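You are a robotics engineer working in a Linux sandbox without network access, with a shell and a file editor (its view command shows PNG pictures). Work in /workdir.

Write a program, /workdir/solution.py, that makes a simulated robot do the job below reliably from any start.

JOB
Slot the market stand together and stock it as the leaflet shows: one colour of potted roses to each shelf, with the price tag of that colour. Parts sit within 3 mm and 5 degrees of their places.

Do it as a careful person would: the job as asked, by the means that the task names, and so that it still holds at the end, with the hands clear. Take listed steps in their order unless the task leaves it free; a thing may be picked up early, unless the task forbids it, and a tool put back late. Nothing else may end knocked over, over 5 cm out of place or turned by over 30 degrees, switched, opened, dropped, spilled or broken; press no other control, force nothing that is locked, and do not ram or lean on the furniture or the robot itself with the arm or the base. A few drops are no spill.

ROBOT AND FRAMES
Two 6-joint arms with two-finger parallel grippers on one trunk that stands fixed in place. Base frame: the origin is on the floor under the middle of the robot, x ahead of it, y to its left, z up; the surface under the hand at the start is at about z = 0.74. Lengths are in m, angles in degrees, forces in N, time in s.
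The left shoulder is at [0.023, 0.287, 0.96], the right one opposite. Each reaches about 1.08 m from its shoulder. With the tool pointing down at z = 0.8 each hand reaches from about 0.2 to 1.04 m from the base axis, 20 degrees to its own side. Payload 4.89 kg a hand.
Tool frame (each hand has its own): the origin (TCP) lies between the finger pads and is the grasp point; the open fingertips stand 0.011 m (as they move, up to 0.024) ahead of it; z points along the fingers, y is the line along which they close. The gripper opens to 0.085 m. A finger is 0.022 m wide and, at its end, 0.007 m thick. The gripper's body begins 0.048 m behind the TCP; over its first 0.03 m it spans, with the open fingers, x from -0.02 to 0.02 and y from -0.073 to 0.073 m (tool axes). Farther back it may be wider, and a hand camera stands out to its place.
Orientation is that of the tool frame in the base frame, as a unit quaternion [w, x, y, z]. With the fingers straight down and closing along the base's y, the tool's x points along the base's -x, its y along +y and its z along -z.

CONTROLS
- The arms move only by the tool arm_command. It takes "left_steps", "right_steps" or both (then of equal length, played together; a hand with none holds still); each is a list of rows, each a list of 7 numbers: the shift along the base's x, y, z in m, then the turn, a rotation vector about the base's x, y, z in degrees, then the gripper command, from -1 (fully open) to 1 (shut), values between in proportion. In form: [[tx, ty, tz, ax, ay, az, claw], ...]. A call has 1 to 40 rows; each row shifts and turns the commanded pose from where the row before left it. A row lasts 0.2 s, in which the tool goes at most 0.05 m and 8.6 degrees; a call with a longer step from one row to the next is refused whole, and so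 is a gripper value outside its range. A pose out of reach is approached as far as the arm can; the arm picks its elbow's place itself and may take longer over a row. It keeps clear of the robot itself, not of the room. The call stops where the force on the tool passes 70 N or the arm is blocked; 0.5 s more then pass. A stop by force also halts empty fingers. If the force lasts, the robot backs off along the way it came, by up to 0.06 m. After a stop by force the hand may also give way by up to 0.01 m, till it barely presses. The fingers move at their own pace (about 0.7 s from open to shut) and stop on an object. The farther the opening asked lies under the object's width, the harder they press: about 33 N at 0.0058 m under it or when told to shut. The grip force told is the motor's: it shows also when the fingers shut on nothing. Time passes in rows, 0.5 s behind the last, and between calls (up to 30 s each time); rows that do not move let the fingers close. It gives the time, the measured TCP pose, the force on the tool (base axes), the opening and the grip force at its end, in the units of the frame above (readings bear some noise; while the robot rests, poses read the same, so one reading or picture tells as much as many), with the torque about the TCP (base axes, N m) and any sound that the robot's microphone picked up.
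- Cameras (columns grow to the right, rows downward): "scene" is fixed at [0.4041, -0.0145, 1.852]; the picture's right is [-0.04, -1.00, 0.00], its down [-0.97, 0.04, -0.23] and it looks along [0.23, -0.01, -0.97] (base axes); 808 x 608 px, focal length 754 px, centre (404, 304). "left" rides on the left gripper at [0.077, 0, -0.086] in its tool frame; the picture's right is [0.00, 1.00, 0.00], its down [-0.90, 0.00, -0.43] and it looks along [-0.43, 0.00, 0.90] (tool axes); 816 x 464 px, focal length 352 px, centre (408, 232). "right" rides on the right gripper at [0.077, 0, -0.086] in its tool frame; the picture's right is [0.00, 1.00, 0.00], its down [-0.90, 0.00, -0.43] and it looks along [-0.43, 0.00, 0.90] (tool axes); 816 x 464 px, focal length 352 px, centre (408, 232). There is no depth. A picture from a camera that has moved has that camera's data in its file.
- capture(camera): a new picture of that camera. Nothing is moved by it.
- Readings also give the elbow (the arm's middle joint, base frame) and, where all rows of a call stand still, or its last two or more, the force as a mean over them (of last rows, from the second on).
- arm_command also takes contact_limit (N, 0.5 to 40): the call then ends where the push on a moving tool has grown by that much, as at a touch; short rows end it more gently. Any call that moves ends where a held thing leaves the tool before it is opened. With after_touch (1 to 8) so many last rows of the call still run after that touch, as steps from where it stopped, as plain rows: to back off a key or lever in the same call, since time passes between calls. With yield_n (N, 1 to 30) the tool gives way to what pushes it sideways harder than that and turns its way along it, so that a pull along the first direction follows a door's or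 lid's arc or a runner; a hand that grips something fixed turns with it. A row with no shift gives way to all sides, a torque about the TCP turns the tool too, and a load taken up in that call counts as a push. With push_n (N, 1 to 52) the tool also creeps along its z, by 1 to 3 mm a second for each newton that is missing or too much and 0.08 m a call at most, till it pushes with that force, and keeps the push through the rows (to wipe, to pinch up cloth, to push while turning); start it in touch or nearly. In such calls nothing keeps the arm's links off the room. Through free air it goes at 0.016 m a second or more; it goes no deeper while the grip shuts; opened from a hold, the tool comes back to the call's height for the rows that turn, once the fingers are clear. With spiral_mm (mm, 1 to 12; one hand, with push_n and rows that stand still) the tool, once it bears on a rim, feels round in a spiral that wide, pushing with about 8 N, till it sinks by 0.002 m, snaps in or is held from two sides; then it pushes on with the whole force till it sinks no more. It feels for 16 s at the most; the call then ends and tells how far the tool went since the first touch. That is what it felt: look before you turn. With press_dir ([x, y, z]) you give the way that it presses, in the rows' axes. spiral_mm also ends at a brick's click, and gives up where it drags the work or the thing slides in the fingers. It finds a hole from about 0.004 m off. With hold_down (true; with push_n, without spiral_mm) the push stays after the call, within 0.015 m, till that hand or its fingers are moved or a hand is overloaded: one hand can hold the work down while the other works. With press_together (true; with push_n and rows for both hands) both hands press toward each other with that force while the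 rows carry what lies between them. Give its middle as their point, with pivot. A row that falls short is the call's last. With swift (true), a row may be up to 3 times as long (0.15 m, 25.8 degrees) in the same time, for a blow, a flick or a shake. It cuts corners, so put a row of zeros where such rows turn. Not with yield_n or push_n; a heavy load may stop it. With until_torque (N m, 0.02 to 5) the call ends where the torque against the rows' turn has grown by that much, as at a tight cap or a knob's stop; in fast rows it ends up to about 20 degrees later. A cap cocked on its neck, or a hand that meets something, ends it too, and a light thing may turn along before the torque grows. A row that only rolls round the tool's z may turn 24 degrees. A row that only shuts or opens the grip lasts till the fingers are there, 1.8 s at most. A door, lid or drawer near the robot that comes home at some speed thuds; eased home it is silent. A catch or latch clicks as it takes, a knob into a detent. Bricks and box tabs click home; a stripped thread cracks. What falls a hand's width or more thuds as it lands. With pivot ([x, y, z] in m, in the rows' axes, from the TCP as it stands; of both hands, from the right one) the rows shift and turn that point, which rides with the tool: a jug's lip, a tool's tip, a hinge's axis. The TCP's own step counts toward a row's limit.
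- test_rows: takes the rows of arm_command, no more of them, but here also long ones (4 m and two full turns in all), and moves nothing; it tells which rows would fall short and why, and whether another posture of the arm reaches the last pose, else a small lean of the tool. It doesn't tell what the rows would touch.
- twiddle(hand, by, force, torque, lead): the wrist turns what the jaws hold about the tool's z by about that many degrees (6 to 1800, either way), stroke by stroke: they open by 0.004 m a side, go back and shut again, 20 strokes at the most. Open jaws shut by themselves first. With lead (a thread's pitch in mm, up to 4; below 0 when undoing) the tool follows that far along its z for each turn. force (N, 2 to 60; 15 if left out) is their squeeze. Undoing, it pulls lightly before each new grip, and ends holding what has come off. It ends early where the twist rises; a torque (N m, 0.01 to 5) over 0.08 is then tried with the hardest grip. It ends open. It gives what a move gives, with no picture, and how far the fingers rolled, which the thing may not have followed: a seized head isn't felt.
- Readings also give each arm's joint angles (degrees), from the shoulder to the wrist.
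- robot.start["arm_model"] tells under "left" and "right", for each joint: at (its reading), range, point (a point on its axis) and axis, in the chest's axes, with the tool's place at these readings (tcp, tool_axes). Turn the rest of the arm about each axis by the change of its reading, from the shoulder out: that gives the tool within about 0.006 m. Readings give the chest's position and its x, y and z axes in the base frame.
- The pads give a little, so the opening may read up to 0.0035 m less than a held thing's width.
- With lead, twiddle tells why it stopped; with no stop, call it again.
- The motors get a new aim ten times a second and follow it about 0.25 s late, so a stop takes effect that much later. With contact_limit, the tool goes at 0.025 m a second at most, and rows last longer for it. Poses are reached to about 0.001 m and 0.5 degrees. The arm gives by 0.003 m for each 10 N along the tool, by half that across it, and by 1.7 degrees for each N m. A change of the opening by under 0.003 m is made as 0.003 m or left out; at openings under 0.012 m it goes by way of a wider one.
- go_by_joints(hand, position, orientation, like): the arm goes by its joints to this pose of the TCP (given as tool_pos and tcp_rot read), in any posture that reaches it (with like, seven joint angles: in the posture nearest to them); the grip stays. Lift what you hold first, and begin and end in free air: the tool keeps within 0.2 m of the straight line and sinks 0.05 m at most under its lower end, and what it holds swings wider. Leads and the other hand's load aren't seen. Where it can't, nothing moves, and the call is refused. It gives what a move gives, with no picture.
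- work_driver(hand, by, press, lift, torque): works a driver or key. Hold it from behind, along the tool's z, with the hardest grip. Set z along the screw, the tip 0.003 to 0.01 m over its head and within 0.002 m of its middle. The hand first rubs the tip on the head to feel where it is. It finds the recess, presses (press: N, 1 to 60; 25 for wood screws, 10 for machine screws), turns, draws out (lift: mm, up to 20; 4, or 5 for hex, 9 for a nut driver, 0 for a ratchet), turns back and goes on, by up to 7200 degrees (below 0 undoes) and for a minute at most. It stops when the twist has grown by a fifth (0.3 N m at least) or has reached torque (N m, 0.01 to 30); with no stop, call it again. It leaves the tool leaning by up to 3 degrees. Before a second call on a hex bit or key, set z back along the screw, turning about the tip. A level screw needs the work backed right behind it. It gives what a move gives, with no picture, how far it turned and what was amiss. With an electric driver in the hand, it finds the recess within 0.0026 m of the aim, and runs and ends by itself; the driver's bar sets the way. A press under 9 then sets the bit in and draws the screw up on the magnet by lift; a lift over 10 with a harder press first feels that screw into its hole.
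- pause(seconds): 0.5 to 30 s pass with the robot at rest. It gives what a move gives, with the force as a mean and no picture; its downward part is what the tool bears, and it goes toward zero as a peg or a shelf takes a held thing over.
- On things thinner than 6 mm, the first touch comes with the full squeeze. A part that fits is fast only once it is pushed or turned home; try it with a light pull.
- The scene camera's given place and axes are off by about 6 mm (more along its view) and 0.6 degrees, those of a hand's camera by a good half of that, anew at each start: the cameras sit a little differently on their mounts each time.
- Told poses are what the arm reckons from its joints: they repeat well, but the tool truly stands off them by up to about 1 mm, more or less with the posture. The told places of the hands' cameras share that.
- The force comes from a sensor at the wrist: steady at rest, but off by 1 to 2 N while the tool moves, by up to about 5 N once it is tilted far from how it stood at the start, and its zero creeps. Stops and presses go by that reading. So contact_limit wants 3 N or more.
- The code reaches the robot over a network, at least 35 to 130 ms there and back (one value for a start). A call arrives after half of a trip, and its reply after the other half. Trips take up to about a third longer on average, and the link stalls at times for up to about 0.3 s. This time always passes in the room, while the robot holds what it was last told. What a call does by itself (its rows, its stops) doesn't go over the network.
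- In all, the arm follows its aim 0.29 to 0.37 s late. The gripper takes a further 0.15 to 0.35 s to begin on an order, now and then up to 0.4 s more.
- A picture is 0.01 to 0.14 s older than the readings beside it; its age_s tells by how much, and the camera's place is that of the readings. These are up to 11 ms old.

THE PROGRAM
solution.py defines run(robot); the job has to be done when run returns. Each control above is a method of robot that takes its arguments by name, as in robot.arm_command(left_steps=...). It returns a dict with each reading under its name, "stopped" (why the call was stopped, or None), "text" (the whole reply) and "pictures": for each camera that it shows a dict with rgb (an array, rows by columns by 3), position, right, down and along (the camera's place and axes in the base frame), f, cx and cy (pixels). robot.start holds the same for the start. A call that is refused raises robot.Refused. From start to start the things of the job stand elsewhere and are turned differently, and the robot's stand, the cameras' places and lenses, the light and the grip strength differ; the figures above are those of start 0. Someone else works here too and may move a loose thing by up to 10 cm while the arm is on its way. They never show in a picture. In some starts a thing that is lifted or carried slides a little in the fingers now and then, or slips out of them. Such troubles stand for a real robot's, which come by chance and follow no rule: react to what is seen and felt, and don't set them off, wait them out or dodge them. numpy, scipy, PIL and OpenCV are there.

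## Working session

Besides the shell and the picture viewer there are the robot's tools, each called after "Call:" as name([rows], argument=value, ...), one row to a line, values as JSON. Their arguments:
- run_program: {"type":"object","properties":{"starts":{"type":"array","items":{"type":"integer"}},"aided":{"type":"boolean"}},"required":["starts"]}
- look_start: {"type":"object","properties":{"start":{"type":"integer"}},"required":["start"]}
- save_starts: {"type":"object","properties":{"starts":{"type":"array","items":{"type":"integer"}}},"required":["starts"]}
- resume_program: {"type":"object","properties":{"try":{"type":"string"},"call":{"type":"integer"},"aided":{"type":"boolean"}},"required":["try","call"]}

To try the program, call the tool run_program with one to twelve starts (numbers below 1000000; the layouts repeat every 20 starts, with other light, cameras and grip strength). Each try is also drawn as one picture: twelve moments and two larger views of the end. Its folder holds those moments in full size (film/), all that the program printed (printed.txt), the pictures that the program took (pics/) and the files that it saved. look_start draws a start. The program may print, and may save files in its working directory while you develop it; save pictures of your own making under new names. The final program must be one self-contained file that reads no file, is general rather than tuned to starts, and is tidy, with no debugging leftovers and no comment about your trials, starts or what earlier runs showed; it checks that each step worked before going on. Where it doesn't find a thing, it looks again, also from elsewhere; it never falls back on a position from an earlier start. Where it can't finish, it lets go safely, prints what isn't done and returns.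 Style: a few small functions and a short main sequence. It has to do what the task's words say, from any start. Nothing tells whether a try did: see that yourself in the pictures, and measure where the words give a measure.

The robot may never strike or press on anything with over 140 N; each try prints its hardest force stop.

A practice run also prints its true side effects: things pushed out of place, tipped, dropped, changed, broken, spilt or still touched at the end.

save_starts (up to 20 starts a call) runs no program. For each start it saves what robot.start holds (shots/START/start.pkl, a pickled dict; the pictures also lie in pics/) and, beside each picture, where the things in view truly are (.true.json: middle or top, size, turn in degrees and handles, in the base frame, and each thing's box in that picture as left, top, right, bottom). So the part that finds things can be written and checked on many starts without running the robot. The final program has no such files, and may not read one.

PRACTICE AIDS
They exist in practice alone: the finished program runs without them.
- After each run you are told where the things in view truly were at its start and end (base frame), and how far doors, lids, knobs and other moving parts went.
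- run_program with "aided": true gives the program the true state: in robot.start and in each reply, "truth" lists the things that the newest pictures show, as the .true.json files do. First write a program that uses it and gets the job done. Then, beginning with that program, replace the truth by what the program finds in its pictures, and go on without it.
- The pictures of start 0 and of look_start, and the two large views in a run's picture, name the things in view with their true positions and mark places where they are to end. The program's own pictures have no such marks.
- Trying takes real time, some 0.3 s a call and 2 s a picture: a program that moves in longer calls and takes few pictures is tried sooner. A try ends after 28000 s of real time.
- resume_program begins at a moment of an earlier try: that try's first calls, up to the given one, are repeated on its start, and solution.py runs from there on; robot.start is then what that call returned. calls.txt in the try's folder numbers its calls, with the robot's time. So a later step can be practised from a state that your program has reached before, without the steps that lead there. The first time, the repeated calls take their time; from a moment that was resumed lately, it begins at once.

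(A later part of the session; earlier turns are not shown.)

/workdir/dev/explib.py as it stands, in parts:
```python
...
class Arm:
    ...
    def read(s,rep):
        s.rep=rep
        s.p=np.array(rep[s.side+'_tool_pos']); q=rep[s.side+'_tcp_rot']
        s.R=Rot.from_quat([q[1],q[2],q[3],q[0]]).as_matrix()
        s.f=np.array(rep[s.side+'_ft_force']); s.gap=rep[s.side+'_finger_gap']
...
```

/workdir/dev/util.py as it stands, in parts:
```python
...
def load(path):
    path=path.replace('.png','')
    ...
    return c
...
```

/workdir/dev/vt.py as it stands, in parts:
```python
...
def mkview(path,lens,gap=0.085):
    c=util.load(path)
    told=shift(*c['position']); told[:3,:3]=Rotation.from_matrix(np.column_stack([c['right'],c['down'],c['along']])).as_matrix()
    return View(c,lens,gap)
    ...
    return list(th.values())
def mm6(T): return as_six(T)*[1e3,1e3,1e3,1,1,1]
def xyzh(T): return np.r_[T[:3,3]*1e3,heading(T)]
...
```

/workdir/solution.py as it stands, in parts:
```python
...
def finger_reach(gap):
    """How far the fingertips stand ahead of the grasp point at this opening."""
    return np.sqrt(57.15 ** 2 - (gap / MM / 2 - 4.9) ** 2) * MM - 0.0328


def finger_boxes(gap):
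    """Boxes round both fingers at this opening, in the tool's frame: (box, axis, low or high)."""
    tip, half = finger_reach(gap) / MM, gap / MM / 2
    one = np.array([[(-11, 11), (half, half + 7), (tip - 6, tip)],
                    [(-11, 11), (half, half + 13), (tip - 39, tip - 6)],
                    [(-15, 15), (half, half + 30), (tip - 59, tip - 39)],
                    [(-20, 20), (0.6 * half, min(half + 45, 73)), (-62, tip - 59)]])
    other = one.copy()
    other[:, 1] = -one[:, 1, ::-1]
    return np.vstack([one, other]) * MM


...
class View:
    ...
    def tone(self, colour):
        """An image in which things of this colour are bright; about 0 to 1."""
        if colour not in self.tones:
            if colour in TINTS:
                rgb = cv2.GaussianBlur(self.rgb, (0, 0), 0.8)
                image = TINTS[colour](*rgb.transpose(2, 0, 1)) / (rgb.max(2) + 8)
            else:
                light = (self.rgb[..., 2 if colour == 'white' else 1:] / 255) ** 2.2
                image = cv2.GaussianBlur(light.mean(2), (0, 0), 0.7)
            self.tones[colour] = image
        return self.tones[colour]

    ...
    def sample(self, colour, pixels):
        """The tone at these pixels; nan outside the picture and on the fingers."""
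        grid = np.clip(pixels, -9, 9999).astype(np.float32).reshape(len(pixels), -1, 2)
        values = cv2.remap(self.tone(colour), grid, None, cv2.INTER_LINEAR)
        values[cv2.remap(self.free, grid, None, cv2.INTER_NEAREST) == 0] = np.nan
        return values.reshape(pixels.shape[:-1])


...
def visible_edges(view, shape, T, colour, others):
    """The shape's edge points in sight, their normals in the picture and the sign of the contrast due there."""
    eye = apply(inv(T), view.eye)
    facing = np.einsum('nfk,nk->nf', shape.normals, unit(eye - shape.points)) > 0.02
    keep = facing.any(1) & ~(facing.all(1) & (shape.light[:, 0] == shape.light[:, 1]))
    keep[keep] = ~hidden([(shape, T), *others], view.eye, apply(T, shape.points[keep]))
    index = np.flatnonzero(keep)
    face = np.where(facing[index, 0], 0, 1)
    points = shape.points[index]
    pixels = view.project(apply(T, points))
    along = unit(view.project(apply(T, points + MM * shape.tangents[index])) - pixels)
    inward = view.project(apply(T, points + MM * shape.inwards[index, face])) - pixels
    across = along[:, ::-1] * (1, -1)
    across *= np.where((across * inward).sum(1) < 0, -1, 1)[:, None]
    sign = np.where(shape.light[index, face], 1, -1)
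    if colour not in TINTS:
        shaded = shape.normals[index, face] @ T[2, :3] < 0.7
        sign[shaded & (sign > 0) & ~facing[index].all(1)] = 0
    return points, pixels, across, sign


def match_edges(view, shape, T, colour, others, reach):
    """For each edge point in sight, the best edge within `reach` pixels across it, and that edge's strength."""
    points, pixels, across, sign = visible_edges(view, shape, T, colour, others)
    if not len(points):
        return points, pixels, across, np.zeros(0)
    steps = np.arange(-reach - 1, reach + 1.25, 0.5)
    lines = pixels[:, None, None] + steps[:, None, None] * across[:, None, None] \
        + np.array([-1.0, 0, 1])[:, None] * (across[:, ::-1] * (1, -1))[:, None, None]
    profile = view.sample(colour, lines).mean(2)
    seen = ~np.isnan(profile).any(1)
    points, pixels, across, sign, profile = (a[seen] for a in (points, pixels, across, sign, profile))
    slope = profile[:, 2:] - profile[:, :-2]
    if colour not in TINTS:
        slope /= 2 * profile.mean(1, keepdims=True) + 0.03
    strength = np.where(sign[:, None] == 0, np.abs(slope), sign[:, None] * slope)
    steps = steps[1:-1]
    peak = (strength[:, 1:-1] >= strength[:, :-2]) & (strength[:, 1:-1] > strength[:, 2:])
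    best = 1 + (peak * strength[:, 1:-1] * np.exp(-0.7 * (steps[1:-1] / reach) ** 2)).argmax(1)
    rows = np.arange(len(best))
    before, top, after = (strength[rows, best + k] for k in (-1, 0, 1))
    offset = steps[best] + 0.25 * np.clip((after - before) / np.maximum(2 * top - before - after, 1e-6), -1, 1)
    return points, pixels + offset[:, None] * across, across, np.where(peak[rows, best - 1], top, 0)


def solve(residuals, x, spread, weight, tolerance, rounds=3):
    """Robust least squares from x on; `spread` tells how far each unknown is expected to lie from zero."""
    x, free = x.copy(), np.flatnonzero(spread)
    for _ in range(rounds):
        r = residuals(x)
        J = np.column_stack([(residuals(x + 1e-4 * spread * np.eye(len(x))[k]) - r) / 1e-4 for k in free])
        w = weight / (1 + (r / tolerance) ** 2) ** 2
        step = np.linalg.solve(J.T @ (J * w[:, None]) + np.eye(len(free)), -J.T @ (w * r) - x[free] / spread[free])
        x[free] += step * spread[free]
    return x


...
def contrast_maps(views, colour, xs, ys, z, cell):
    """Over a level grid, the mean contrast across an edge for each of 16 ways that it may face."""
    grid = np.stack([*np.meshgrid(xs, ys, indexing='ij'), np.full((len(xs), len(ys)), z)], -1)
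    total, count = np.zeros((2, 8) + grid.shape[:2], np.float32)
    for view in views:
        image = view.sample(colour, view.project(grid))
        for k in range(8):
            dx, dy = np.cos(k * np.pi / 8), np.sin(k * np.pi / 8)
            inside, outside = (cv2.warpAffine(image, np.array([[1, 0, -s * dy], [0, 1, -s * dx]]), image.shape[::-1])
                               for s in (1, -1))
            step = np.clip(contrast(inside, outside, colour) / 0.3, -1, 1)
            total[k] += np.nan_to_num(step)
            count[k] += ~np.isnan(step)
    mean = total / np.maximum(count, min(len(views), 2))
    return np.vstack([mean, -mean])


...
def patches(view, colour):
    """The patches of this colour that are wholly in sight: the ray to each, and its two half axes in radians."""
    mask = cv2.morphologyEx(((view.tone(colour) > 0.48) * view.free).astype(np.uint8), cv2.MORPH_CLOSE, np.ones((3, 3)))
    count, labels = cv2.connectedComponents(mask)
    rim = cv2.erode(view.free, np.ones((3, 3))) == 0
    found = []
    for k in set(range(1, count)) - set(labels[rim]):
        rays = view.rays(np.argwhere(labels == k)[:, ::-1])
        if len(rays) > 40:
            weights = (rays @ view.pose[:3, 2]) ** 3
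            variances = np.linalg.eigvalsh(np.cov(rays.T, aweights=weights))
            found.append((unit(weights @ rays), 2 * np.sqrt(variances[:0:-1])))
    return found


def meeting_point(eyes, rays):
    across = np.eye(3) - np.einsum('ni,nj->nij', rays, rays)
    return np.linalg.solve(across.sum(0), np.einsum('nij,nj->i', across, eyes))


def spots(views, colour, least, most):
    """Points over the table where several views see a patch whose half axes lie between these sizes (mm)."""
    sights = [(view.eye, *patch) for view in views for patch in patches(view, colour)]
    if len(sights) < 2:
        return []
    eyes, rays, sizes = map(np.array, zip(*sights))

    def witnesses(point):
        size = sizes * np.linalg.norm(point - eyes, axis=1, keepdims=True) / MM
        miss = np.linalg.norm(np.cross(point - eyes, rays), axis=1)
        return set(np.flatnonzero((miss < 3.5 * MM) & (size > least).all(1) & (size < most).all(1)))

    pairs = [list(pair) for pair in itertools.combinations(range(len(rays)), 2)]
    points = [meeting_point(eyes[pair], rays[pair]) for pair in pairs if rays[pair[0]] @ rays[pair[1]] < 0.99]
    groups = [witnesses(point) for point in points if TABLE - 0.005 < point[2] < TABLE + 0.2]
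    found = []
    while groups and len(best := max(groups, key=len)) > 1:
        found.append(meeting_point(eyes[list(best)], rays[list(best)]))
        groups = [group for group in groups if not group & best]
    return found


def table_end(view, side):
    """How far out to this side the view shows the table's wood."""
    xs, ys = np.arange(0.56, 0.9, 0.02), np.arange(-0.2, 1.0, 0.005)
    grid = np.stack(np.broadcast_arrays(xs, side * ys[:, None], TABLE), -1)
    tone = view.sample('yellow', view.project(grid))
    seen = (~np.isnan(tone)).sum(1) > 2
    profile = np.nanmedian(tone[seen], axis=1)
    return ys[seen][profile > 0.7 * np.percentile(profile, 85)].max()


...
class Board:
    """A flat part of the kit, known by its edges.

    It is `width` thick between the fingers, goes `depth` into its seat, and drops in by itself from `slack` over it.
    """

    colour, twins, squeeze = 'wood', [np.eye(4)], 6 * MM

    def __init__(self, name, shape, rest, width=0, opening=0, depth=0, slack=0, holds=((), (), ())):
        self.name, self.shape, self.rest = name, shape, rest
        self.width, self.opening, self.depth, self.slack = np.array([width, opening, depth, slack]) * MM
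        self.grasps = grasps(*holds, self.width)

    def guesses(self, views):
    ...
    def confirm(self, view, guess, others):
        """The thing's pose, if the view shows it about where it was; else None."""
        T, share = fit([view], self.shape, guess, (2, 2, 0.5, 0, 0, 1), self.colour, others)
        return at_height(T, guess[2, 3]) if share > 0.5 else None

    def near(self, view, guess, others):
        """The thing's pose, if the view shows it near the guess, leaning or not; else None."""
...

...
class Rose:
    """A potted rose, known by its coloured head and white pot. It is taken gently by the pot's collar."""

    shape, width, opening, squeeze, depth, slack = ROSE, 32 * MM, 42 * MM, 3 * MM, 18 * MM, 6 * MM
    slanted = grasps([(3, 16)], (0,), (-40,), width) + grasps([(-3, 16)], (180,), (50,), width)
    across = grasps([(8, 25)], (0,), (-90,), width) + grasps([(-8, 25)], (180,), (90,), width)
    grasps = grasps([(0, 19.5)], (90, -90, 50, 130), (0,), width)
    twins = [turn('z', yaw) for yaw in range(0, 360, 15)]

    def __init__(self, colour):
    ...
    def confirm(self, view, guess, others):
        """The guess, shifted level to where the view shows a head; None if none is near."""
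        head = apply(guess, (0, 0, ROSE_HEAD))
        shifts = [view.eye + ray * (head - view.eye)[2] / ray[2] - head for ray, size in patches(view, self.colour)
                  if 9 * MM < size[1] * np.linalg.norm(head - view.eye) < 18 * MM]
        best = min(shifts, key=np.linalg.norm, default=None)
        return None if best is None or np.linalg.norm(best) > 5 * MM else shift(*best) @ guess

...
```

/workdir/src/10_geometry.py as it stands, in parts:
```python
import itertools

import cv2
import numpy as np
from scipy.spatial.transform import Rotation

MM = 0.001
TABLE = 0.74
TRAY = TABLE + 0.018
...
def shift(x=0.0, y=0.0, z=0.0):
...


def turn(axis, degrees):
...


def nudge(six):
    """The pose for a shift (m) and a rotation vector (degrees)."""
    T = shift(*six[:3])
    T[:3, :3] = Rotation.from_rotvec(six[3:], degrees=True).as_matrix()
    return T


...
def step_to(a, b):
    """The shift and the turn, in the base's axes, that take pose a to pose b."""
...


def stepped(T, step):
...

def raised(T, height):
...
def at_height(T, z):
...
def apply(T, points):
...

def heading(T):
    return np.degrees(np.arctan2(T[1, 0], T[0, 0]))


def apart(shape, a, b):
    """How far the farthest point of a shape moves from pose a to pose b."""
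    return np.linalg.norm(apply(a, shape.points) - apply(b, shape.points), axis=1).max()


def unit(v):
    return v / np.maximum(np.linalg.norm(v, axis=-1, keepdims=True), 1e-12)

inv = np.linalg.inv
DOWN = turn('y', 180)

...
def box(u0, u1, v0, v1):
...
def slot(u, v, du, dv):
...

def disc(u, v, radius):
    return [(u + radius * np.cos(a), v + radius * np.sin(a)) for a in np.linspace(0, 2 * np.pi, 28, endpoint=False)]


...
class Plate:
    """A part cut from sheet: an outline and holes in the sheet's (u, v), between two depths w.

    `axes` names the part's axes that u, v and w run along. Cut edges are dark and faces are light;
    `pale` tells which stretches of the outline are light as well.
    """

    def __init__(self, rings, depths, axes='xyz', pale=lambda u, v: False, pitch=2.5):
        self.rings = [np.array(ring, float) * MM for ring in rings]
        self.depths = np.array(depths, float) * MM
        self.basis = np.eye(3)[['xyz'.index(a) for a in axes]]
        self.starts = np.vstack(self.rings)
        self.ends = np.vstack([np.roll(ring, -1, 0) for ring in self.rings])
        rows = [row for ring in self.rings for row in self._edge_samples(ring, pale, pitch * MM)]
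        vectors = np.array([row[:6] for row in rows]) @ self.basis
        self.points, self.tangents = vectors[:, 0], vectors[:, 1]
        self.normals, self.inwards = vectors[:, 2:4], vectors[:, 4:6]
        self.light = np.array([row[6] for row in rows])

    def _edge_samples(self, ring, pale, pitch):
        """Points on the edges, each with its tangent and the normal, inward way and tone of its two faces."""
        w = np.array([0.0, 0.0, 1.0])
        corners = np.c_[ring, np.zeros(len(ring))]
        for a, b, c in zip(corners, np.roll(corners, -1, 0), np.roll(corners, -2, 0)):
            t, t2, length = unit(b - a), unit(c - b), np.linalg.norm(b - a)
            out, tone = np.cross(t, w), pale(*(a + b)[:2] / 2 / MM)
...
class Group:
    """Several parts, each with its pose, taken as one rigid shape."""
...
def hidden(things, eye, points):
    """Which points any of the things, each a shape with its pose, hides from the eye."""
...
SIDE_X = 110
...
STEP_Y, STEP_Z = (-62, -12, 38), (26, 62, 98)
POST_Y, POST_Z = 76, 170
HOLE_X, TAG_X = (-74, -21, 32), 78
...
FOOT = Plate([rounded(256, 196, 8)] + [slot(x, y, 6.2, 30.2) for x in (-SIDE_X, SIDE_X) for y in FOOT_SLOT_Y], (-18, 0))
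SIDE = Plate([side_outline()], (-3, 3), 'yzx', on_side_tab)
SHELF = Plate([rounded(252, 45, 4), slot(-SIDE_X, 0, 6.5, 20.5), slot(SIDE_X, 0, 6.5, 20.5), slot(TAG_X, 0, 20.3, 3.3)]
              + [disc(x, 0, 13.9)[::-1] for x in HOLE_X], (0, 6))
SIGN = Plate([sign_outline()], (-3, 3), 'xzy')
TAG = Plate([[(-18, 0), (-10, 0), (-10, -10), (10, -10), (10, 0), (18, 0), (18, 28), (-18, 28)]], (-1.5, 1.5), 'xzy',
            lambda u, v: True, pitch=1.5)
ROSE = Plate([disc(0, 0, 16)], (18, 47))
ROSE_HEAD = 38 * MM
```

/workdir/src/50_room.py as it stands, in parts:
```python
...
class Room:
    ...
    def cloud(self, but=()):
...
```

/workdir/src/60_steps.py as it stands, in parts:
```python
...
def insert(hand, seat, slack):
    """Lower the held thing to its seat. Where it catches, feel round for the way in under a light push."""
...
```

```bash
cd /workdir; mkdir -p old; cp -r src old/src_014; python3 - <<'E'
import re
p='src/10_geometry.py'; s=open(p).read()
s=s.replace('''import itertools

import cv2''','''import itertools
from collections import namedtuple

import cv2''')
s=s.replace('''def nudge(six):''','''def at(x=0.0, y=0.0, z=0.0, spin=0.0):
    """The pose at a point given in mm, turned about z."""
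    return shift(x * MM, y * MM, z * MM) @ turn('z', spin)


def nudge(six):''')
s=s.replace('''def heading(T):
    return np.degrees(np.arctan2(T[1, 0], T[0, 0]))


def apart(shape, a, b):
    """How far the farthest point of a shape moves from pose a to pose b."""
    return np.linalg.norm(apply(a, shape.points) - apply(b, shape.points), axis=1).max()


''','''def middle(shape, T):
    return apply(T, (shape.points.min(0) + shape.points.max(0)) / 2)


def resting(shape, T, z):
    """The pose, turned as T is, in which a shape rests at this height with its middle over the origin."""
    return shift(*-middle(shape, T)[:2], z - apply(T, shape.points)[:, 2].min()) @ T


def distance(a, b):
    return np.linalg.norm(np.subtract(a, b), axis=-1)


''')
s=s.replace('''inv = np.linalg.inv
DOWN = turn('y', 180)''','''inv = np.linalg.inv
SAME, DOWN = np.eye(4), turn('y', 180)''')
s=s.replace('''    `axes` names the part's axes that u, v and w run along. Cut edges are dark and faces are light;
    `pale` tells which stretches of the outline are light as well.
    """

    def __init__(self, rings, depths, axes='xyz', pale=lambda u, v: False, pitch=2.5):
        self.rings = [np.array(ring, float) * MM for ring in rings]
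        self.depths = np.array(depths, float) * MM
        self.basis = np.eye(3)[['xyz'.index(a) for a in axes]]
        self.starts = np.vstack(self.rings)
        self.ends = np.vstack([np.roll(ring, -1, 0) for ring in self.rings])
        rows = [row for ring in self.rings for row in self._edge_samples(ring, pale, pitch * MM)]
''','''    `axes` names the part's axes that u, v and w run along. Cut edges are dark and faces are light;
    `pale` tells which stretches of the outline are light as well. `labels` are dark patches on both faces.
    """

    def __init__(self, rings, depths, axes='xyz', pale=lambda u, v: False, labels=(), pitch=2.5):
        rings = [np.array(ring, float) * MM for ring in rings]
        self.depths = np.array(depths, float) * MM
        self.basis = np.eye(3)[['xyz'.index(a) for a in axes]]
        self.starts = np.vstack(rings)
        self.ends = np.vstack([np.roll(ring, -1, 0) for ring in rings])
        rows = [row for ring in rings for row in self._edge_samples(ring, pale, pitch * MM)]
        rows += [(point, tangent, face, face, inward, -inward, (True, False)) for label in labels
                 for point, tangent, face, _, inward, _, _ in self._edge_samples(np.array(label) * MM, pale, pitch * MM)
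                 if face[2]]
''')
s=s.replace('''TAG = Plate([[(-18, 0), (-10, 0), (-10, -10), (10, -10), (10, 0), (18, 0), (18, 28), (-18, 28)]], (-1.5, 1.5), 'xzy',
            lambda u, v: True, pitch=1.5)
ROSE = Plate([disc(0, 0, 16)], (18, 47))
''','''TAG = Plate([box(-18, 18, 0, 28)], (-1.5, 1.5), 'xzy', lambda u, v: True, [slot(0, 15, 26.6, 16.4)], pitch=1.5)
ROSE = Group([(Plate([disc(0, 0, radius)], heights), SAME)
              for radius, heights in ((12, (0, 10)), (16, (18, 26)), (14.5, (35, 45)))])
''')
s=s.replace('''def disc(u, v, radius):
    return [(u + radius * np.cos(a), v + radius * np.sin(a)) for a in np.linspace(0, 2 * np.pi, 28, endpoint=False)]''',
'''def disc(u, v, radius, count=28):
    return [(u + radius * np.cos(a), v + radius * np.sin(a)) for a in np.arange(count) * 2 * np.pi / count]''')
s=s.replace("disc(0, 0, radius)]","disc(0, 0, radius, 16)]")
open(p,'w').write(s)
E
cat >> dev/vt.py <<'E'
def heading(T): return np.degrees(np.arctan2(T[1, 0], T[0, 0]))
E
sed -i 's/^def mm6(T): return as_six(T)\*\[1e3,1e3,1e3,1,1,1\]$/&/' dev/vt.py
cat > src/20_vision.py <<'E'


# ---------------------------------------------------------------- the gripper's shape

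CAMERA_MOUNT = at(77, 0, -86) @ turn('y', -25.53) @ turn('z', 90)
BODY_BOXES = np.array([[(-20, 20), (-73, 73), (-80, -48)], [(-42, 42), (-42, 42), (-190, -75)],
                       [(-56, 97), (-24, 24), (-120, -78)], [(-55, 55), (-55, 55), (-300, -190)]]) * MM


def finger_reach(gap):
    """How far the fingertips stand ahead of the grasp point at this opening."""
    return np.sqrt(57.15 ** 2 - (gap / MM / 2 - 4.9) ** 2) * MM - 0.0328


def finger_boxes(gap):
    """Boxes round both fingers at this opening, in the tool's frame: (box, axis, low or high)."""
    tip, half = finger_reach(gap) / MM, gap / MM / 2
    one = np.array([[(-11, 11), (half, half + 7), (tip - 6, tip)],
                    [(-11, 11), (half, half + 13), (tip - 39, tip - 6)],
                    [(-15, 15), (half, half + 30), (tip - 59, tip - 39)],
                    [(-20, 20), (0.6 * half, min(half + 45, 73)), (-62, tip - 59)]])
    other = one.copy()
    other[:, 1] = -one[:, 1, ::-1]
    return np.vstack([one, other]) * MM


def gripper_boxes(gap):
    return np.vstack([finger_boxes(gap), BODY_BOXES])


def lowest(boxes, T, way=(0, 0, 1)):
    """For each box at this pose of the tool, the least coordinate that it has along a direction."""
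    return way @ T[:3, 3] + (boxes * (way @ T[:3, :3])[:, None]).min(2).sum(1)


# ---------------------------------------------------------------- pictures

TINTS = {'red': lambda r, g, b: r - np.maximum(g, b),
         'yellow': lambda r, g, b: np.minimum(r, g) - b,
         'purple': lambda r, g, b: b - g}


class View:
    """A picture with its camera. `lens` is that camera's mounting error, shared by all its pictures.

    For a hand's camera, the tool's place and opening are given: the tool's reading then fixes the camera's place.
    """

    def __init__(self, picture, lens=np.zeros(6), tcp=None, gap=None):
        self.rgb = np.asarray(picture['rgb'], np.float32)
        self.told = shift(*picture['position'])
        axes = np.column_stack([picture['right'], picture['down'], picture['along']])
        self.told[:3, :3] = Rotation.from_matrix(axes).as_matrix()
        self.f, self.centre = picture['f'], np.array([picture['cx'], picture['cy']]) - 0.5
        self.lens, self.tones = lens, {}
        self.free = np.zeros(self.rgb.shape[:2], np.uint8)
        self.free[2:-6, 2:-2] = 1
        if tcp is not None:
            self.tool = self.told @ inv(CAMERA_MOUNT)
            self.tool[:3, 3] = tcp
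            self.told = self.tool @ CAMERA_MOUNT
            for block in finger_boxes(gap) + (-0.7 * MM, 0.7 * MM):
                pixels = self.project(apply(self.tool, list(itertools.product(*block))))
                cv2.fillConvexPoly(self.free, cv2.convexHull(pixels.round().astype(np.int32)), 0)

    @property
    def pose(self):
        return self.told @ nudge(self.lens)

    @property
    def eye(self):
        return self.pose[:3, 3]

    def tone(self, colour):
        """An image in which things of this colour are bright; about 0 to 1."""
        if colour not in self.tones:
            if colour in TINTS:
                rgb = cv2.GaussianBlur(self.rgb, (0, 0), 0.8)
                image = TINTS[colour](*rgb.transpose(2, 0, 1)) / (rgb.max(2) + 8)
            else:
                light = (self.rgb[..., 2 if colour == 'white' else 1:] / 255) ** 2.2
                image = cv2.GaussianBlur(light.mean(2), (0, 0), 0.7)
            self.tones[colour] = image
        return self.tones[colour]

    def project(self, points, pose=None):
        local = apply(inv(self.pose if pose is None else pose), points)
        return self.centre + self.f * local[..., :2] / np.maximum(local[..., 2:], 1e-3)

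    def rays(self, pixels):
        flat = (np.asarray(pixels, float) - self.centre) / self.f
        return unit(np.concatenate([flat, np.ones_like(flat[..., :1])], -1) @ self.pose[:3, :3].T)

    def steepness(self, points):
        return unit(self.eye - points)[..., 2]

    def sample(self, colour, pixels):
        """The tone at these pixels; nan outside the picture and on the fingers."""
        grid = np.clip(pixels, -9, 9999).astype(np.float32).reshape(len(pixels), -1, 2)
        values = cv2.remap(self.tone(colour), grid, None, cv2.INTER_LINEAR)
        values[cv2.remap(self.free, grid, None, cv2.INTER_NEAREST) == 0] = np.nan
        return values.reshape(pixels.shape[:-1])


def contrast(inside, outside, colour):
    return inside - outside if colour in TINTS else (inside - outside) / (inside + outside + 0.03)


def best_views(views, points, count=4):
    """The views that show most of these points from near and from above."""
    def merit(view):
        shown = ~np.isnan(view.sample('wood', view.project(points)))
        return np.mean(shown * view.steepness(points) / distance(view.eye, points))
    return sorted(views, key=merit)[-count:]


# ---------------------------------------------------------------- fitting a shape's edges to pictures

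def visible_edges(view, shape, T, colour, others):
    """The shape's edge points in sight, their normals in the picture and the sign of the contrast due there."""
    eye = apply(inv(T), view.eye)
    facing = np.einsum('nfk,nk->nf', shape.normals, unit(eye - shape.points)) > 0.02
    keep = facing.any(1) & ~(facing.all(1) & (shape.light[:, 0] == shape.light[:, 1]))
    keep[keep] = ~hidden([(shape, T), *others], view.eye, apply(T, shape.points[keep]))
    index = np.flatnonzero(keep)
    face = np.where(facing[index, 0], 0, 1)
    points = shape.points[index]
    pixels = view.project(apply(T, points))
    along = unit(view.project(apply(T, points + MM * shape.tangents[index])) - pixels)
    inward = view.project(apply(T, points + MM * shape.inwards[index, face])) - pixels
    across = along[:, ::-1] * (1, -1)
    across *= np.where((across * inward).sum(1) < 0, -1, 1)[:, None]
    sign = np.where(shape.light[index, face], 1, -1)
    if colour not in TINTS:
        shaded = shape.normals[index, face] @ T[2, :3] < 0.7
        sign[shaded & (sign > 0) & ~facing[index].all(1)] = 0
    return points, pixels, across, sign


def match_edges(view, shape, T, colour, others, reach):
    """For each edge point in sight, the best edge within `reach` pixels across it, and that edge's strength."""
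    points, pixels, across, sign = visible_edges(view, shape, T, colour, others)
    if not len(points):
        return points, pixels, across, np.zeros(0)
    steps = np.arange(-reach - 1, reach + 1.25, 0.5)
    lines = pixels[:, None, None] + steps[:, None, None] * across[:, None, None] \
        + np.array([-1.0, 0, 1])[:, None] * (across[:, ::-1] * (1, -1))[:, None, None]
    profile = view.sample(colour, lines).mean(2)
    seen = ~np.isnan(profile).any(1)
    points, pixels, across, sign, profile = (a[seen] for a in (points, pixels, across, sign, profile))
    slope = profile[:, 2:] - profile[:, :-2]
    if colour not in TINTS:
        slope /= 2 * profile.mean(1, keepdims=True) + 0.03
    strength = np.where(sign[:, None] == 0, np.abs(slope), sign[:, None] * slope)
    steps = steps[1:-1]
    peak = (strength[:, 1:-1] >= strength[:, :-2]) & (strength[:, 1:-1] > strength[:, 2:])
    best = 1 + (peak * strength[:, 1:-1] * np.exp(-0.7 * (steps[1:-1] / reach) ** 2)).argmax(1)
    rows = np.arange(len(best))
    before, top, after = (strength[rows, best + k] for k in (-1, 0, 1))
    offset = steps[best] + 0.25 * np.clip((after - before) / np.maximum(2 * top - before - after, 1e-6), -1, 1)
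    return points, pixels + offset[:, None] * across, across, np.where(peak[rows, best - 1], top, 0)


def solve(residuals, x, spread, weight, tolerance, rounds=3):
    """Robust least squares from x on; `spread` tells how far each unknown is expected to lie from zero."""
    x, free = x.copy(), np.flatnonzero(spread)
    for _ in range(rounds):
        r = residuals(x)
        J = np.column_stack([(residuals(x + 1e-4 * spread * np.eye(len(x))[k]) - r) / 1e-4 for k in free])
        w = weight / (1 + (r / tolerance) ** 2) ** 2
        step = np.linalg.solve(J.T @ (J * w[:, None]) + np.eye(len(free)), -J.T @ (w * r) - x[free] / spread[free])
        x[free] += step * spread[free]
    return x


def fit(views, shape, guess, spread, colour='wood', others=(), reaches=(8, 5, 3, 2, 2), frame=None, lens_spread=(0,) * 6):
    """Refine a shape's pose on its edges. Returns the share of its edges in sight that were found, and the pose.

    `spread` gives the guess's doubt along and about the base's axes, or those of `frame` (mm, degrees).
    With `lens_spread` the camera's mounting error is refined as well.
    """
    frame = shift(*middle(shape, guess)) if frame is None else frame
    local = inv(frame) @ guess
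    spread = np.r_[spread, lens_spread] * np.tile([MM, MM, MM, 1, 1, 1], 2)
    x = np.r_[np.zeros(6), views[0].lens]
    for reach in reaches:
        found = [match_edges(view, shape, frame @ nudge(x[:6]) @ local, colour, others, reach) for view in views]
        strength = np.concatenate([f[3] for f in found])
        if len(strength) < 15:
            return 0.0, guess

        def residuals(x):
            T = frame @ nudge(x[:6]) @ local
            poses = [view.told @ nudge(x[6:]) if spread[6:].any() else view.pose for view in views]
            return np.concatenate([((view.project(apply(T, points), pose) - pixels) * across).sum(1)
                                   for view, pose, (points, pixels, across, _) in zip(views, poses, found)])

        x = solve(residuals, x, spread, np.clip(strength / 0.15, 0, 1) ** 2, 0.6 * reach)
        views[0].lens[:] = x[6:]
    return float(np.mean((np.abs(residuals(x)) < 1.0) & (strength > 0.03))), frame @ nudge(x[:6]) @ local


def surest(fits):
    return max(fits, key=lambda pair: pair[0], default=(0.0, None))


# ---------------------------------------------------------------- searching the table

def contrast_maps(views, colour, xs, ys, z):
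    """Over a level grid, the mean contrast across an edge for each of 16 ways that it may face."""
    grid = np.stack([*np.meshgrid(xs, ys, indexing='ij'), np.full((len(xs), len(ys)), z)], -1)
    total, count = np.zeros((2, 8) + grid.shape[:2], np.float32)
    for view in views:
        image = view.sample(colour, view.project(grid))
        image[view.steepness(grid) < 0.6] = np.nan
        for k in range(8):
            dx, dy = np.cos(k * np.pi / 8), np.sin(k * np.pi / 8)
            inside, outside = (cv2.warpAffine(image, np.array([[1, 0, -s * dy], [0, 1, -s * dx]]), image.shape[::-1])
                               for s in (1, -1))
            step = np.clip(contrast(inside, outside, colour) / 0.3, -1, 1)
            total[k] += np.nan_to_num(step)
            count[k] += ~np.isnan(step)
    mean = total / np.maximum(count, min(len(views), 2))
    return np.vstack([mean, -mean])


def upper_edges(shape, rest):
    """A hundred points on the edges of the faces that look up, and the way toward the lighter side at each."""
    index, face = np.nonzero(shape.normals @ rest[2, :3] > 0.85)
    some = np.linspace(0, len(index) - 1, 100).astype(int)
    index, face = index[some], face[some]
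    lighter = shape.inwards[index, face] @ rest[:3, :3].T * np.where(shape.light[index, face], 1, -1)[:, None]
    return apply(rest, shape.points[index]), np.degrees(np.arctan2(lighter[:, 1], lighter[:, 0]))


def search(views, shape, rests, area, colour='wood', count=8, cell=3 * MM):
    """Likely poses, the best first, of a shape that rests in one of these ways, shifted over the area and turned."""
    edges = [upper_edges(shape, rest) for rest in rests]
    radius = max(np.linalg.norm(points[:, :2], axis=1).max() for points, _ in edges)
    pad = int(radius / cell) + 2
    xs, ys = (np.arange(low - pad * cell, high + pad * cell, cell) for low, high in area)
    n, m = len(xs) - 2 * pad, len(ys) - 2 * pad
    maps, peaks = {}, []
    for rest, (points, lighter) in zip(rests, edges):
        levels = np.round(points[:, 2] / cell).astype(int)
        maps.update({k: contrast_maps(views, colour, xs, ys, k * cell) for k in set(levels) - set(maps)})
        best, best_yaw = np.zeros((2, n, m), np.float32)
        for yaw in np.arange(0, 360, np.degrees(1.3 * cell / radius)):
            cells = pad + np.round(apply(turn('z', yaw), points)[:, :2] / cell).astype(int)
            score = np.zeros((n, m), np.float32)
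            for (i, j), k, way in zip(cells, levels, np.round((lighter + yaw) / 22.5).astype(int) % 16):
                score += maps[k][way, i:i + n, j:j + m]
            best_yaw[score > best] = yaw
            best = np.maximum(best, score)
        for _ in range(count):
            i, j = np.unravel_index(best.argmax(), best.shape)
            peaks.append((best[i, j], shift(xs[pad + i], ys[pad + j]) @ turn('z', best_yaw[i, j]) @ rest))
            cv2.circle(best, (int(j), int(i)), 8, 0, -1)
    return [T for _, T in sorted(peaks, key=lambda peak: -peak[0])[:count]]


def patches(view, colour, least=40):
    """The patches of this colour that are wholly in sight: the ray to each, and its two half axes in radians."""
    mask = cv2.morphologyEx(((view.tone(colour) > 0.48) * view.free).astype(np.uint8), cv2.MORPH_CLOSE, np.ones((3, 3)))
    _, labels, stats, _ = cv2.connectedComponentsWithStats(mask)
    rim = cv2.erode(view.free, np.ones((3, 3))) == 0
    found = []
    for k in set(np.flatnonzero(stats[:, cv2.CC_STAT_AREA] > least)) - set(labels[rim]):
        rays = view.rays(np.argwhere(labels == k)[:, ::-1])
        weights = (rays @ view.pose[:3, 2]) ** 3
        variances = np.linalg.eigvalsh(np.cov(rays.T, aweights=weights))
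        found.append((unit(weights @ rays), 2 * np.sqrt(np.abs(variances[:0:-1]))))
    return found


def meeting_point(eyes, rays):
    across = np.eye(3) - np.einsum('ni,nj->nij', rays, rays)
    return np.linalg.solve(across.sum(0), np.einsum('nij,nj->i', across, eyes))


def spots(views, colour, least, most):
    """Points over the table where several views see a patch whose half axes lie between these sizes (mm)."""
    sights = [(view.eye, *patch) for view in views for patch in patches(view, colour)]
    if len(sights) < 2:
        return []
    eyes, rays, sizes = map(np.array, zip(*sights))

    def witnesses(point):
        size = sizes * distance(point, eyes)[:, None] / MM
        miss = np.linalg.norm(np.cross(point - eyes, rays), axis=1)
        return set(np.flatnonzero((miss < 3.5 * MM) & (size > least).all(1) & (size < most).all(1)))

    pairs = [list(pair) for pair in itertools.combinations(range(len(rays)), 2)]
    points = [meeting_point(eyes[pair], rays[pair]) for pair in pairs if rays[pair[0]] @ rays[pair[1]] < 0.99]
    groups = [witnesses(point) for point in points if TABLE - 0.005 < point[2] < TABLE + 0.2]
    found = []
    while groups and len(best := max(groups, key=len)) > 1:
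        found.append(meeting_point(eyes[list(best)], rays[list(best)]))
        groups = [group for group in groups if not group & best]
    return found


def table_end(view, side):
    """How far out to this side the view shows the table's wood."""
    xs, ys = np.arange(0.56, 0.9, 0.02), np.arange(-0.2, 1.0, 0.005)
    grid = np.stack(np.broadcast_arrays(xs, side * ys[:, None], TABLE), -1)
    tone = view.sample('yellow', view.project(grid))
    seen = (~np.isnan(tone)).sum(1) > 2
    profile = np.nanmedian(tone[seen], axis=1)
    return ys[seen][profile > 0.7 * np.percentile(profile, 85)].max()
E
```

```text
(no output)
```

```bash
cd /workdir; python3 - <<'E'
p='src/20_vision.py'; s=open(p).read()
old=s[s.index("            if colour in TINTS:\n                rgb = cv2"):s.index("            self.tones[colour] = image")]
new='''            rgb = cv2.GaussianBlur(self.rgb, (0, 0), 0.8)
            if colour in TINTS:
                image = TINTS[colour](*rgb.transpose(2, 0, 1)) / (rgb.max(2) + 8)
            elif colour == 'white':
                image = (rgb.min(2) / 255) ** 2.2 * (rgb.min(2) / (rgb.max(2) + 1)) ** 2
            else:
                image = cv2.GaussianBlur(((self.rgb[..., 1:] / 255) ** 2.2).mean(2), (0, 0), 0.7)
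'''
s=s.replace(old,new); open(p,'w').write(s)
p='src/10_geometry.py'; s=open(p).read()
s=s.replace("`labels` are dark patches on both faces.","`labels` lie on both faces and count as dark.")
s=s.replace("from scipy.spatial.transform","from scipy.spatial import cKDTree\nfrom scipy.spatial.transform")
s=s.replace('''def distance(a, b):''','''def overlap(shape, a, b):
    """Whether a shape at two poses shares so much of its edges that both must be one thing."""
    return np.mean(cKDTree(apply(a, shape.points)).query(apply(b, shape.points))[0] < 5 * MM) > 0.35


def distance(a, b):''')
open(p,'w').write(s)
E
cat > src/30_hand.py <<'E'


# ---------------------------------------------------------------- arms

LINK_RADIUS = 0.07
WIDE = 0.085
STILL = np.zeros(6)


class Trouble(Exception):
    """A step that did not work. `spot` is the place to look at before trying again."""

    def __init__(self, text, spot=None):
        super().__init__(text)
        self.spot = spot


class Chain:
    """An arm's kinematics, for telling beforehand whether it reaches a pose and where its joints then are."""

    def __init__(self, model, start):
        chest = shift(*start['chest position'])
        chest[:3, :3] = np.transpose(start['chest axes'])
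        used = [k for k, axis in enumerate(model['axis']) if any(axis)]
        self.home, self.limits = np.array(model['at'])[used], np.array(model['range'])[used]
        self.limits[2, 0], self.limits[4] = 10, (15, 165)  # short of a straight elbow and a straight wrist
        self.points = apply(chest, model['point'])[used]
        self.axes = unit(np.array(model['axis'])[used] @ chest[:3, :3].T)
        self.tool = shift(*model['tcp'])
        self.tool[:3, :3] = Rotation.from_matrix(np.transpose(model['tool_axes'])).as_matrix()
        self.tool = chest @ self.tool

    def forward(self, angles):
        """The tool's pose at these joint angles, and the joints' places and axes."""
        T, points, axes = np.eye(4), [], []
        turns = Rotation.from_rotvec(self.axes * (angles - self.home)[:, None], degrees=True).as_matrix()
        for point, axis, R in zip(self.points, self.axes, turns):
            points.append(apply(T, point))
            axes.append(T[:3, :3] @ axis)
            joint = shift(*(point - R @ point))
            joint[:3, :3] = R
            T = T @ joint
        return T @ self.tool, np.array(points), np.array(axes)

    def solve(self, target):
        """Joint angles for a pose, in the arm's present posture; None if it is out of reach."""
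        angles = self.home.copy()
        for _ in range(30):
            T, points, axes = self.forward(angles)
            error = np.r_[target[:3, 3] - T[:3, 3], Rotation.from_matrix(target[:3, :3] @ T[:3, :3].T).as_rotvec()]
            if np.abs(error).max() < 2e-4:
                angles[-1] = (angles[-1] + 180) % 360 - 180
                return angles
            J = np.hstack([np.cross(axes, T[:3, 3] - points), axes]).T
            step = np.degrees(J.T @ np.linalg.solve(J @ J.T + 1e-4 * np.eye(6), error))
            angles += step * min(1, 30 / max(np.abs(step[:-1]).max(), 1))
        return None


class Hand:
    """One arm with its gripper and camera.

    `aim` is the commanded pose, which the arm follows in coarse steps. `bound` is how far out to its side the table
    is known to go; a wall may stand beyond. `load` is the kind of thing in the fingers, `grasp` how it was taken,
    and `held` its pose in the tool's frame.
    """

    def __init__(self, robot, name):
        self.robot, self.name, self.side = robot, name, 1 if name == 'left' else -1
        self.chain = Chain(robot.start['arm_model'][name], robot.start)
        self.lens, self.claw = np.zeros(6), -1.0
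        self.load = self.grasp = self.held = None
        self.bound = (self.side * self.chain.points[:, 1]).max() + LINK_RADIUS
        self._read(robot.start)
        self.aim = self.pose

    def _read(self, reply):
        w, x, y, z = reply[self.name + '_tcp_rot']
        self.pose = shift(*reply[self.name + '_tool_pos'])
        self.pose[:3, :3] = Rotation.from_quat([x, y, z, w]).as_matrix()
        self.gap = reply[self.name + '_finger_gap']

    def ease(self, target, cloud=None):
        """The least room, in degrees, that the joints have left at a pose.

        It is negative where the pose is out of reach, or takes the arm past the bound, to the table or into the cloud.
        """
        angles = self.chain.solve(target)
        if angles is None:
            return -1.0
        joints = self.chain.forward(angles)[1][2:]
        links = np.linspace(joints[:-1], joints[1:], 8).reshape(-1, 3)
        outmost = max((self.side * links[:, 1]).max() + LINK_RADIUS, -lowest(BODY_BOXES, target, (0, -self.side, 0)).min())
        crowded = cloud is not None and cloud.query(links)[0].min() < LINK_RADIUS
        if outmost > self.bound or links[:, 2].min() < TABLE + 0.06 or crowded:
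            return -1.0
        return min(*(angles - self.chain.limits[:, 0]), *(self.chain.limits[:, 1] - angles))

    def path(self, a, b, pace):
        """The poses, row by row, on the straight line from a to b; in a wide turn the joints move evenly."""
        stops = [a, b]
        if np.linalg.norm(step_to(a, b)[3:]) > 40:
            ends = self.chain.solve(a), self.chain.solve(b)
            if ends[0] is not None and ends[1] is not None:
                for share in (0.25, 0.5, 0.75):
                    stops.insert(-1, self.chain.forward(ends[0] + share * (ends[1] - ends[0]))[0])
                    stops[-2][:3, 3] = (a + share * (b - a))[:3, 3]
        poses = []
        for start, end in zip(stops, stops[1:]):
            leg = step_to(start, end)
            count = int(np.ceil(max(np.linalg.norm(leg[:3]) / pace, np.linalg.norm(leg[3:]) / 8.4) - 1e-6))
            poses += [stepped(start, leg * (k + 1) / count) for k in range(count)]
        return poses

    def send(self, steps, **options):
        """Play rows of shifts and turns with the present grip. Returns why the call was stopped, if it was."""
        for k in range(0, len(steps), 40):
            rows = [[*map(float, step), self.claw] for step in steps[k:k + 40]]
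            reply = self.robot.arm_command(**{self.name + '_steps': rows}, **options)
            self._read(reply)
            for step in steps[k:k + 40]:
                self.aim = stepped(self.aim, step)
            lag = step_to(self.aim, self.pose)
            astray = reply['stopped'] or np.linalg.norm(lag[:3]) > 5 * MM
            self.aim = self.pose if astray else stepped(self.aim, lag * (0.15 if len(steps) > 6 and not options else 0))
            if self.load and not self.holds():
                spot, self.load = middle(self.load.shape, self.pose @ self.held), None
                raise Trouble('it slipped out of the fingers', spot)
            if reply['stopped']:
                return reply['stopped']
        return None

    def go(self, *targets, pace=0.045, **options):
        """Move through the poses, `pace` metres a row at most, and stand for a row at each."""
        steps = []
        for a, b in zip((self.aim, *targets), targets):
            poses = [a] + self.path(a, b, pace)
            steps += [step_to(*pair) for pair in zip(poses, poses[1:])] + [STILL] * (len(poses) > 1)
        return self.send(steps, **options)

    def grip(self, gap, wait=True):
        """Set the opening, now or with the next move."""
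        claw = float(np.clip(1 - 2 * gap / WIDE, -1, 1))
        changed, self.claw = claw != self.claw, claw
        if changed and wait:
            self.send([STILL])

    def holds(self):
        return -self.load.squeeze / 2 < self.gap - self.grasp.width < 2.5 * MM

    def release(self):
        """Let go and draw the fingers back."""
        self.load = None
        self.grip(self.grasp.opening)
        self.go(self.aim @ at(z=-35), pace=0.012)

    def look(self):
        return View(self.robot.capture(camera=self.name)['pictures'][self.name], self.lens, self.pose[:3, 3], self.gap)


def viewpoint(point, reach, yaw, lean):
    """The tool pose whose camera looks at a point from this far; `lean` tips the view toward the horizon."""
    tool = turn('z', yaw) @ turn('y', -lean) @ DOWN
    camera = tool @ CAMERA_MOUNT
    return shift(*(point - reach * camera[:3, 2] - camera[:3, 3])) @ turn('z', yaw) @ at(30) @ turn('y', -lean) @ DOWN
E
cat > src/40_kinds.py <<'E'


# ---------------------------------------------------------------- the kinds of things, and how each is seen and held

AREA = (0.40, 1.05), (-0.80, 0.70)
NEARBY = 0.13
Grasp = namedtuple('Grasp', 'cost pose width opening spare floor')


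def grasps(frames, tilts, bites, width, opening, least, floor=-99):
    """Ways to take a thing, as poses of the tool in its frame. Frames and bites come the best first; lengths in mm.

    The fingers close along a frame's y onto its origin, and the tool is tilted about that line. The tips go past it
    by a bite, or by `least` if something stops them. Over the thing's seat they must stay above `floor`.
    """
    return [Grasp(0.3 * i + abs(tilt) / 25 + j, frame @ turn('y', tilt) @ DOWN @ shift(z=bite * MM - finger_reach(width * MM)),
                  *np.array([width, opening, bite - least, floor]) * MM)
            for (i, frame), tilt, (j, bite) in itertools.product(enumerate(frames), tilts, enumerate(bites))]


class Board:
    """A flat part of the kit, known by its edges.

    It is laid out with its origin at height `rest`, and `faces` are its turns when it lies flat. It looks the same when
    turned by its `twins`. It goes `depth` into its seat, and has found its way in when it is under `slack` over it.
    """

    colour, squeeze, lookout = 'wood', 6 * MM, (0.05, 0.08)

    def __init__(self, name, shape, rest, faces=(), twins=(), depth=0, slack=0, holds=()):
        self.name, self.shape, self.rest, self.faces, self.twins = name, shape, rest, faces, [SAME, *twins]
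        self.depth, self.slack, self.grasps, self.marks = depth * MM, slack * MM, holds, shape.points

    def _fit(self, views, guess, spread, others, **options):
        views = best_views(views, apply(guess, self.shape.points))
        return fit(views, self.shape, guess, spread, self.colour, others, **options)

    def _guesses(self, views, rests, area, count):
        return search(views, self.shape, rests, area, self.colour, count)

    def _sure(self, fits):
        return [T for share, T in sorted(fits, key=lambda pair: -pair[0]) if share > 0.56]

    def find(self, views, others, area=AREA):
        """Poses, the surest first, at which the views show such a thing as it was laid out."""
        guesses = self._guesses(views, [shift(z=self.rest)], area, 8)
        return [at_height(T, self.rest) for T in self._sure(self._fit(views, T, (5, 5, 1, 0, 0, 3), others) for T in guesses)]

    def find_near(self, views, others, spot):
        """Poses of such things near a spot: as laid out, lying flat, or leaning."""
        area = np.add.outer(spot[:2], (-NEARBY, NEARBY))
        yield from self.find(views, others, area)
        level = [resting(self.shape, face, z) for face in self.faces for z in np.arange(TABLE, TRAY + 0.05, 0.009)]
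        leaning = [resting(self.shape, turn('xy', (roll, pitch)) @ face, z) for face in self.faces for z in (TABLE, TRAY)
                   for roll in (0, -9, 9, -20, 20) for pitch in (0, -4, 4, -8, 8, -13, 13, -19, 19)]
        for rests in (level, leaning):
            yield from self._sure(self._fit(views, T, (5, 5, 5, 4, 4, 3), others, reaches=(12, 8, 5, 3, 2, 2))
                                  for T in self._guesses(views, rests, area, 16))

    def confirm(self, view, guess, others):
        """The thing's pose, if the view shows it about where it was; else None."""
        share, T = self._fit([view], guess, (2, 2, 0.5, 0, 0, 1), others)
        return at_height(T, guess[2, 3]) if share > 0.5 else None

    def over_seat(self, view, seat, others):
        """The thing's pose, if the view shows it in its seat or somewhat over it; else None."""
        fits = [self._fit([view], raised(seat, height), (1, 1, 2, 1, 1, 1), others) for height in (0, 5 * MM, 10 * MM)]
        share, T = surest((share + 0.05 * (k == 0), T) for k, (share, T) in enumerate(fits))
        return T if share > 0.5 else None

    def in_hand(self, view, held):
        """The thing's pose in the tool's frame, which is `held` unless it has slid; None if it is not seen there."""
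        def sighted(slide, spread):
            return self._fit([view], view.tool @ shift(*slide) @ held, spread, (), frame=view.tool)

        share, T = sighted((0, 0, 0), (0.6, 0.5, 0.3, 0.3, 0.3, 0.7))
        if share < 0.9:
            ways = [(0, 0, 1), -view.tool[2, :3] * (1, 0, 1)][:1 + (view.tool[2, 2] > -0.95)]
            slid = surest(sighted(np.multiply(way, far * MM), (2, 0.5, 2, 0.4, 3, 0.7)) for way in ways for far in range(0, 24, 3))
            share, T = slid if slid[0] > share + 0.1 else (share, T)
        return inv(view.tool) @ T if share > 0.45 else None


class Sign(Board):
    """The sign. Only its short ends tell its place along its length."""

    def _guesses(self, views, rests, area, count):
        return [T @ at(x) for T in super()._guesses(views, rests, area, count)[:count // 2] for x in (0, -14, 14)]


class Tag(Board):
    """A price tag: a coloured plate round a white label. It is taken by its ends, as the sign stands close behind it."""

    squeeze, lookout = 3 * MM, (0, 0.035)
    border = np.array([(x, 0, z) for x in (-15.7, -8, 0, 8, 15.7) for z in (3.4, 14, 25.6) if abs(x) > 8 or z != 14]) * MM
    label = np.array([(x, 0, z) for x in (-11, 11) for z in (9, 21)]) * MM

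    def __init__(self, colour):
        super().__init__(colour + ' tag', TAG, TRAY, twins=[turn('z', 180)], depth=10, slack=6.5, holds=(
            grasps([at(z=22, spin=90), at(z=22, spin=-90)], (0, -15, 15, -30), (6, 2), 36, 41, 1, floor=21)
            + grasps([at(z=16, spin=-90), at(z=16, spin=90)], (90,), (1.5,), 36, 43, 0, floor=1)))
        self.colour = colour

    def _tone(self, views, T, points, colour):
        tones = np.concatenate([view.sample(colour, view.project(apply(T, points))) for view in views])
        return np.nansum(tones) / max(np.sum(~np.isnan(tones)), 1)

    def _fit(self, views, guess, spread, others, **options):
        """As for any board, but a tag counts only in its own colour."""
        share, T = super()._fit(views, guess, spread, others, **options)
        views = best_views(views, apply(T, self.border))
        return share * (max(TINTS, key=lambda colour: self._tone(views, T, self.border, colour)) == self.colour), T

    def find_near(self, views, others, spot):
        """Poses of such a tag near a spot, turned in any way."""
        for point in spots(views, self.colour, (15, 0), (30, 25)):
            guesses = [shift(*point) @ turn('xz', (lean, yaw)) @ at(z=-14) for lean in range(0, 121, 30) for yaw in range(0, 360, 10)]
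            guesses.sort(key=lambda T: self._tone(views, T, self.label, self.colour) - self._tone(views, T, self.border, self.colour))
            yield from self._sure(self._fit(views, T, (3, 3, 3, 12, 12, 8), others) for T in guesses[:12])[:1]
        yield from self.find(views, others, np.add.outer(spot[:2], (-NEARBY, NEARBY)))


class Rose:
    """A potted rose, known by its coloured head and white pot. It is taken gently by the pot's collar."""

    shape, squeeze, depth, slack, lookout = ROSE, 3 * MM, 18 * MM, 15.5 * MM, (0, 0.035)
    marks, twins = np.array([(0, 0, 0), (0, 0, ROSE_HEAD)]), [turn('z', yaw) for yaw in range(0, 360, 15)]
    grasps = grasps([at(z=22, spin=spin) for spin in (90, -90, 50, 130)], (0, -25, 25, -42, 50, -70, 70, -90, 90), (11, 5), 32, 42,
                    least=1, floor=19.5)

    def __init__(self, colour):
        self.name, self.colour = colour + ' rose', colour

    def _heads(self, views):
        return spots(views, self.colour, (11.5, 10), (18.5, 17.5))

    def find(self, views, others):
        """Poses at which the views show such a rose standing on a tray."""
        return [shift(*head[:2], TRAY) for head in self._heads(views) if abs(head[2] - ROSE_HEAD - TRAY) < 5 * MM]

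    def find_near(self, views, others, spot):
        """Poses of such roses near a spot, standing or lying."""
        for head in self._heads(views):
            if distance(head[:2], spot[:2]) < NEARBY:
                way = self._pot_side(views, head)
                T = shift(*head) @ (SAME if way is None else turn('yz', (-90, way))) @ shift(z=-ROSE_HEAD)
                rest = min(apply(T, self.shape.points)[:, 2]) - (TABLE, TRAY)
                yield raised(T, -min(rest, key=abs) * (min(abs(rest)) < 5 * MM))

    def _pot_side(self, views, head):
        """The bearing at which the steeper views all show the pot beside this head; None if it is underneath."""
        angles = np.radians(np.arange(0, 360, 4))
        ways = np.c_[np.cos(angles), np.sin(angles), 0 * angles]
        rings = []
        for view in sorted(views, key=lambda view: -view.steepness(head))[:4]:
            tones = view.sample('white', view.project(head + np.arange(12, 34, 2)[:, None, None] * MM * ways))
            if not np.isnan(tones[0]).all():
                rings.append(np.nan_to_num(tones[-4:-1].mean(0) / np.nanpercentile(tones, 99), nan=0.5))
        pot = np.maximum(np.quantile(rings, 0.2, axis=0) - 0.45, 0)
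        return np.degrees(np.arctan2(*(pot ** 0.5 @ ways)[1::-1])) if (pot > 0).sum() > 5 else None

    def confirm(self, view, guess, others):
        """The guess, shifted level to where the view shows a head; None if none is near."""
        head, doubt = apply(guess, (0, 0, ROSE_HEAD)), np.array([1, 1, 6])
        misses = [view.eye - head + ray * ((head - view.eye) @ (ray * doubt)) / (ray @ (ray * doubt))
                  for ray, size in patches(view, self.colour) if 9 * MM < size[1] * distance(head, view.eye) < 18 * MM]
        best = min(misses, key=np.linalg.norm, default=None)
        return None if best is None or np.linalg.norm(best) > 5 * MM else shift(*best[:2]) @ guess

    over_seat = confirm

    def in_hand(self, view, held):
        return held


FOOT_BOARD = Board('foot', FOOT, TRAY)
SIDE_BOARD = Board('side', SIDE, TRAY, [turn('y', 90), turn('y', -90)], depth=12, slack=2.5, holds=(
    grasps([at(0, 29, 90, spin=90)], (0, -15, 15, -30), (10,), 6, 20, 4)
    + grasps([at(0, POST_Y, 130, spin) for spin in (0, 180)], (90, -90), (3,), 26, 38, 0)))
SHELF_BOARD = Board('shelf', SHELF, TRAY + 0.012, [SAME], [at(z=6) @ turn('x', 180)], depth=8, slack=1.8, holds=(
    grasps([at(x, 0, 3, spin) for x in (0, -40, 40) for spin in (0, 180)], (0, -15, 15, -30, 30), (12, 3), 45, 58, 0)))
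SIGN_BOARD = Sign('sign', SIGN, TRAY, [turn('x', 90)], [turn('z', 180)], depth=24, slack=2.5, holds=(
    grasps([at(spin=spin) @ at(-48, 0, 30) for spin in (0, 180)], (0, -15, 15, -30, 30), (10,), 6, 20, 2)
    + grasps([at(z=24) @ turn('zx', (spin, 90)) for spin in (0, 180)], (0,), (3,), 48, 56, 0)))
COLOURS = 'purple', 'red', 'yellow'
ROSES = {colour: Rose(colour) for colour in COLOURS}
TAGS = {colour: Tag(colour) for colour in COLOURS}

# The leaflet's steps in their order: each thing, and its place in the frame of the foot.
SHELVES = [at(0, y, z) for y, z in zip(STEP_Y, STEP_Z)]
FRAME = [(SIDE_BOARD, at(x)) for x in (-SIDE_X, SIDE_X)] + [(SHELF_BOARD, T) for T in SHELVES] \
    + [(SIGN_BOARD, at(0, POST_Y, POST_Z - 24))]
STOCK = [step for colour, shelf in zip(COLOURS, SHELVES[::-1])
         for step in [(ROSES[colour], shelf @ at(x, 0, -12)) for x in HOLE_X] + [(TAGS[colour], shelf @ at(TAG_X, 0, 6))]]
KINDS = list(dict.fromkeys(kind for kind, _ in FRAME + STOCK))
E
```

```text
(no output)
```

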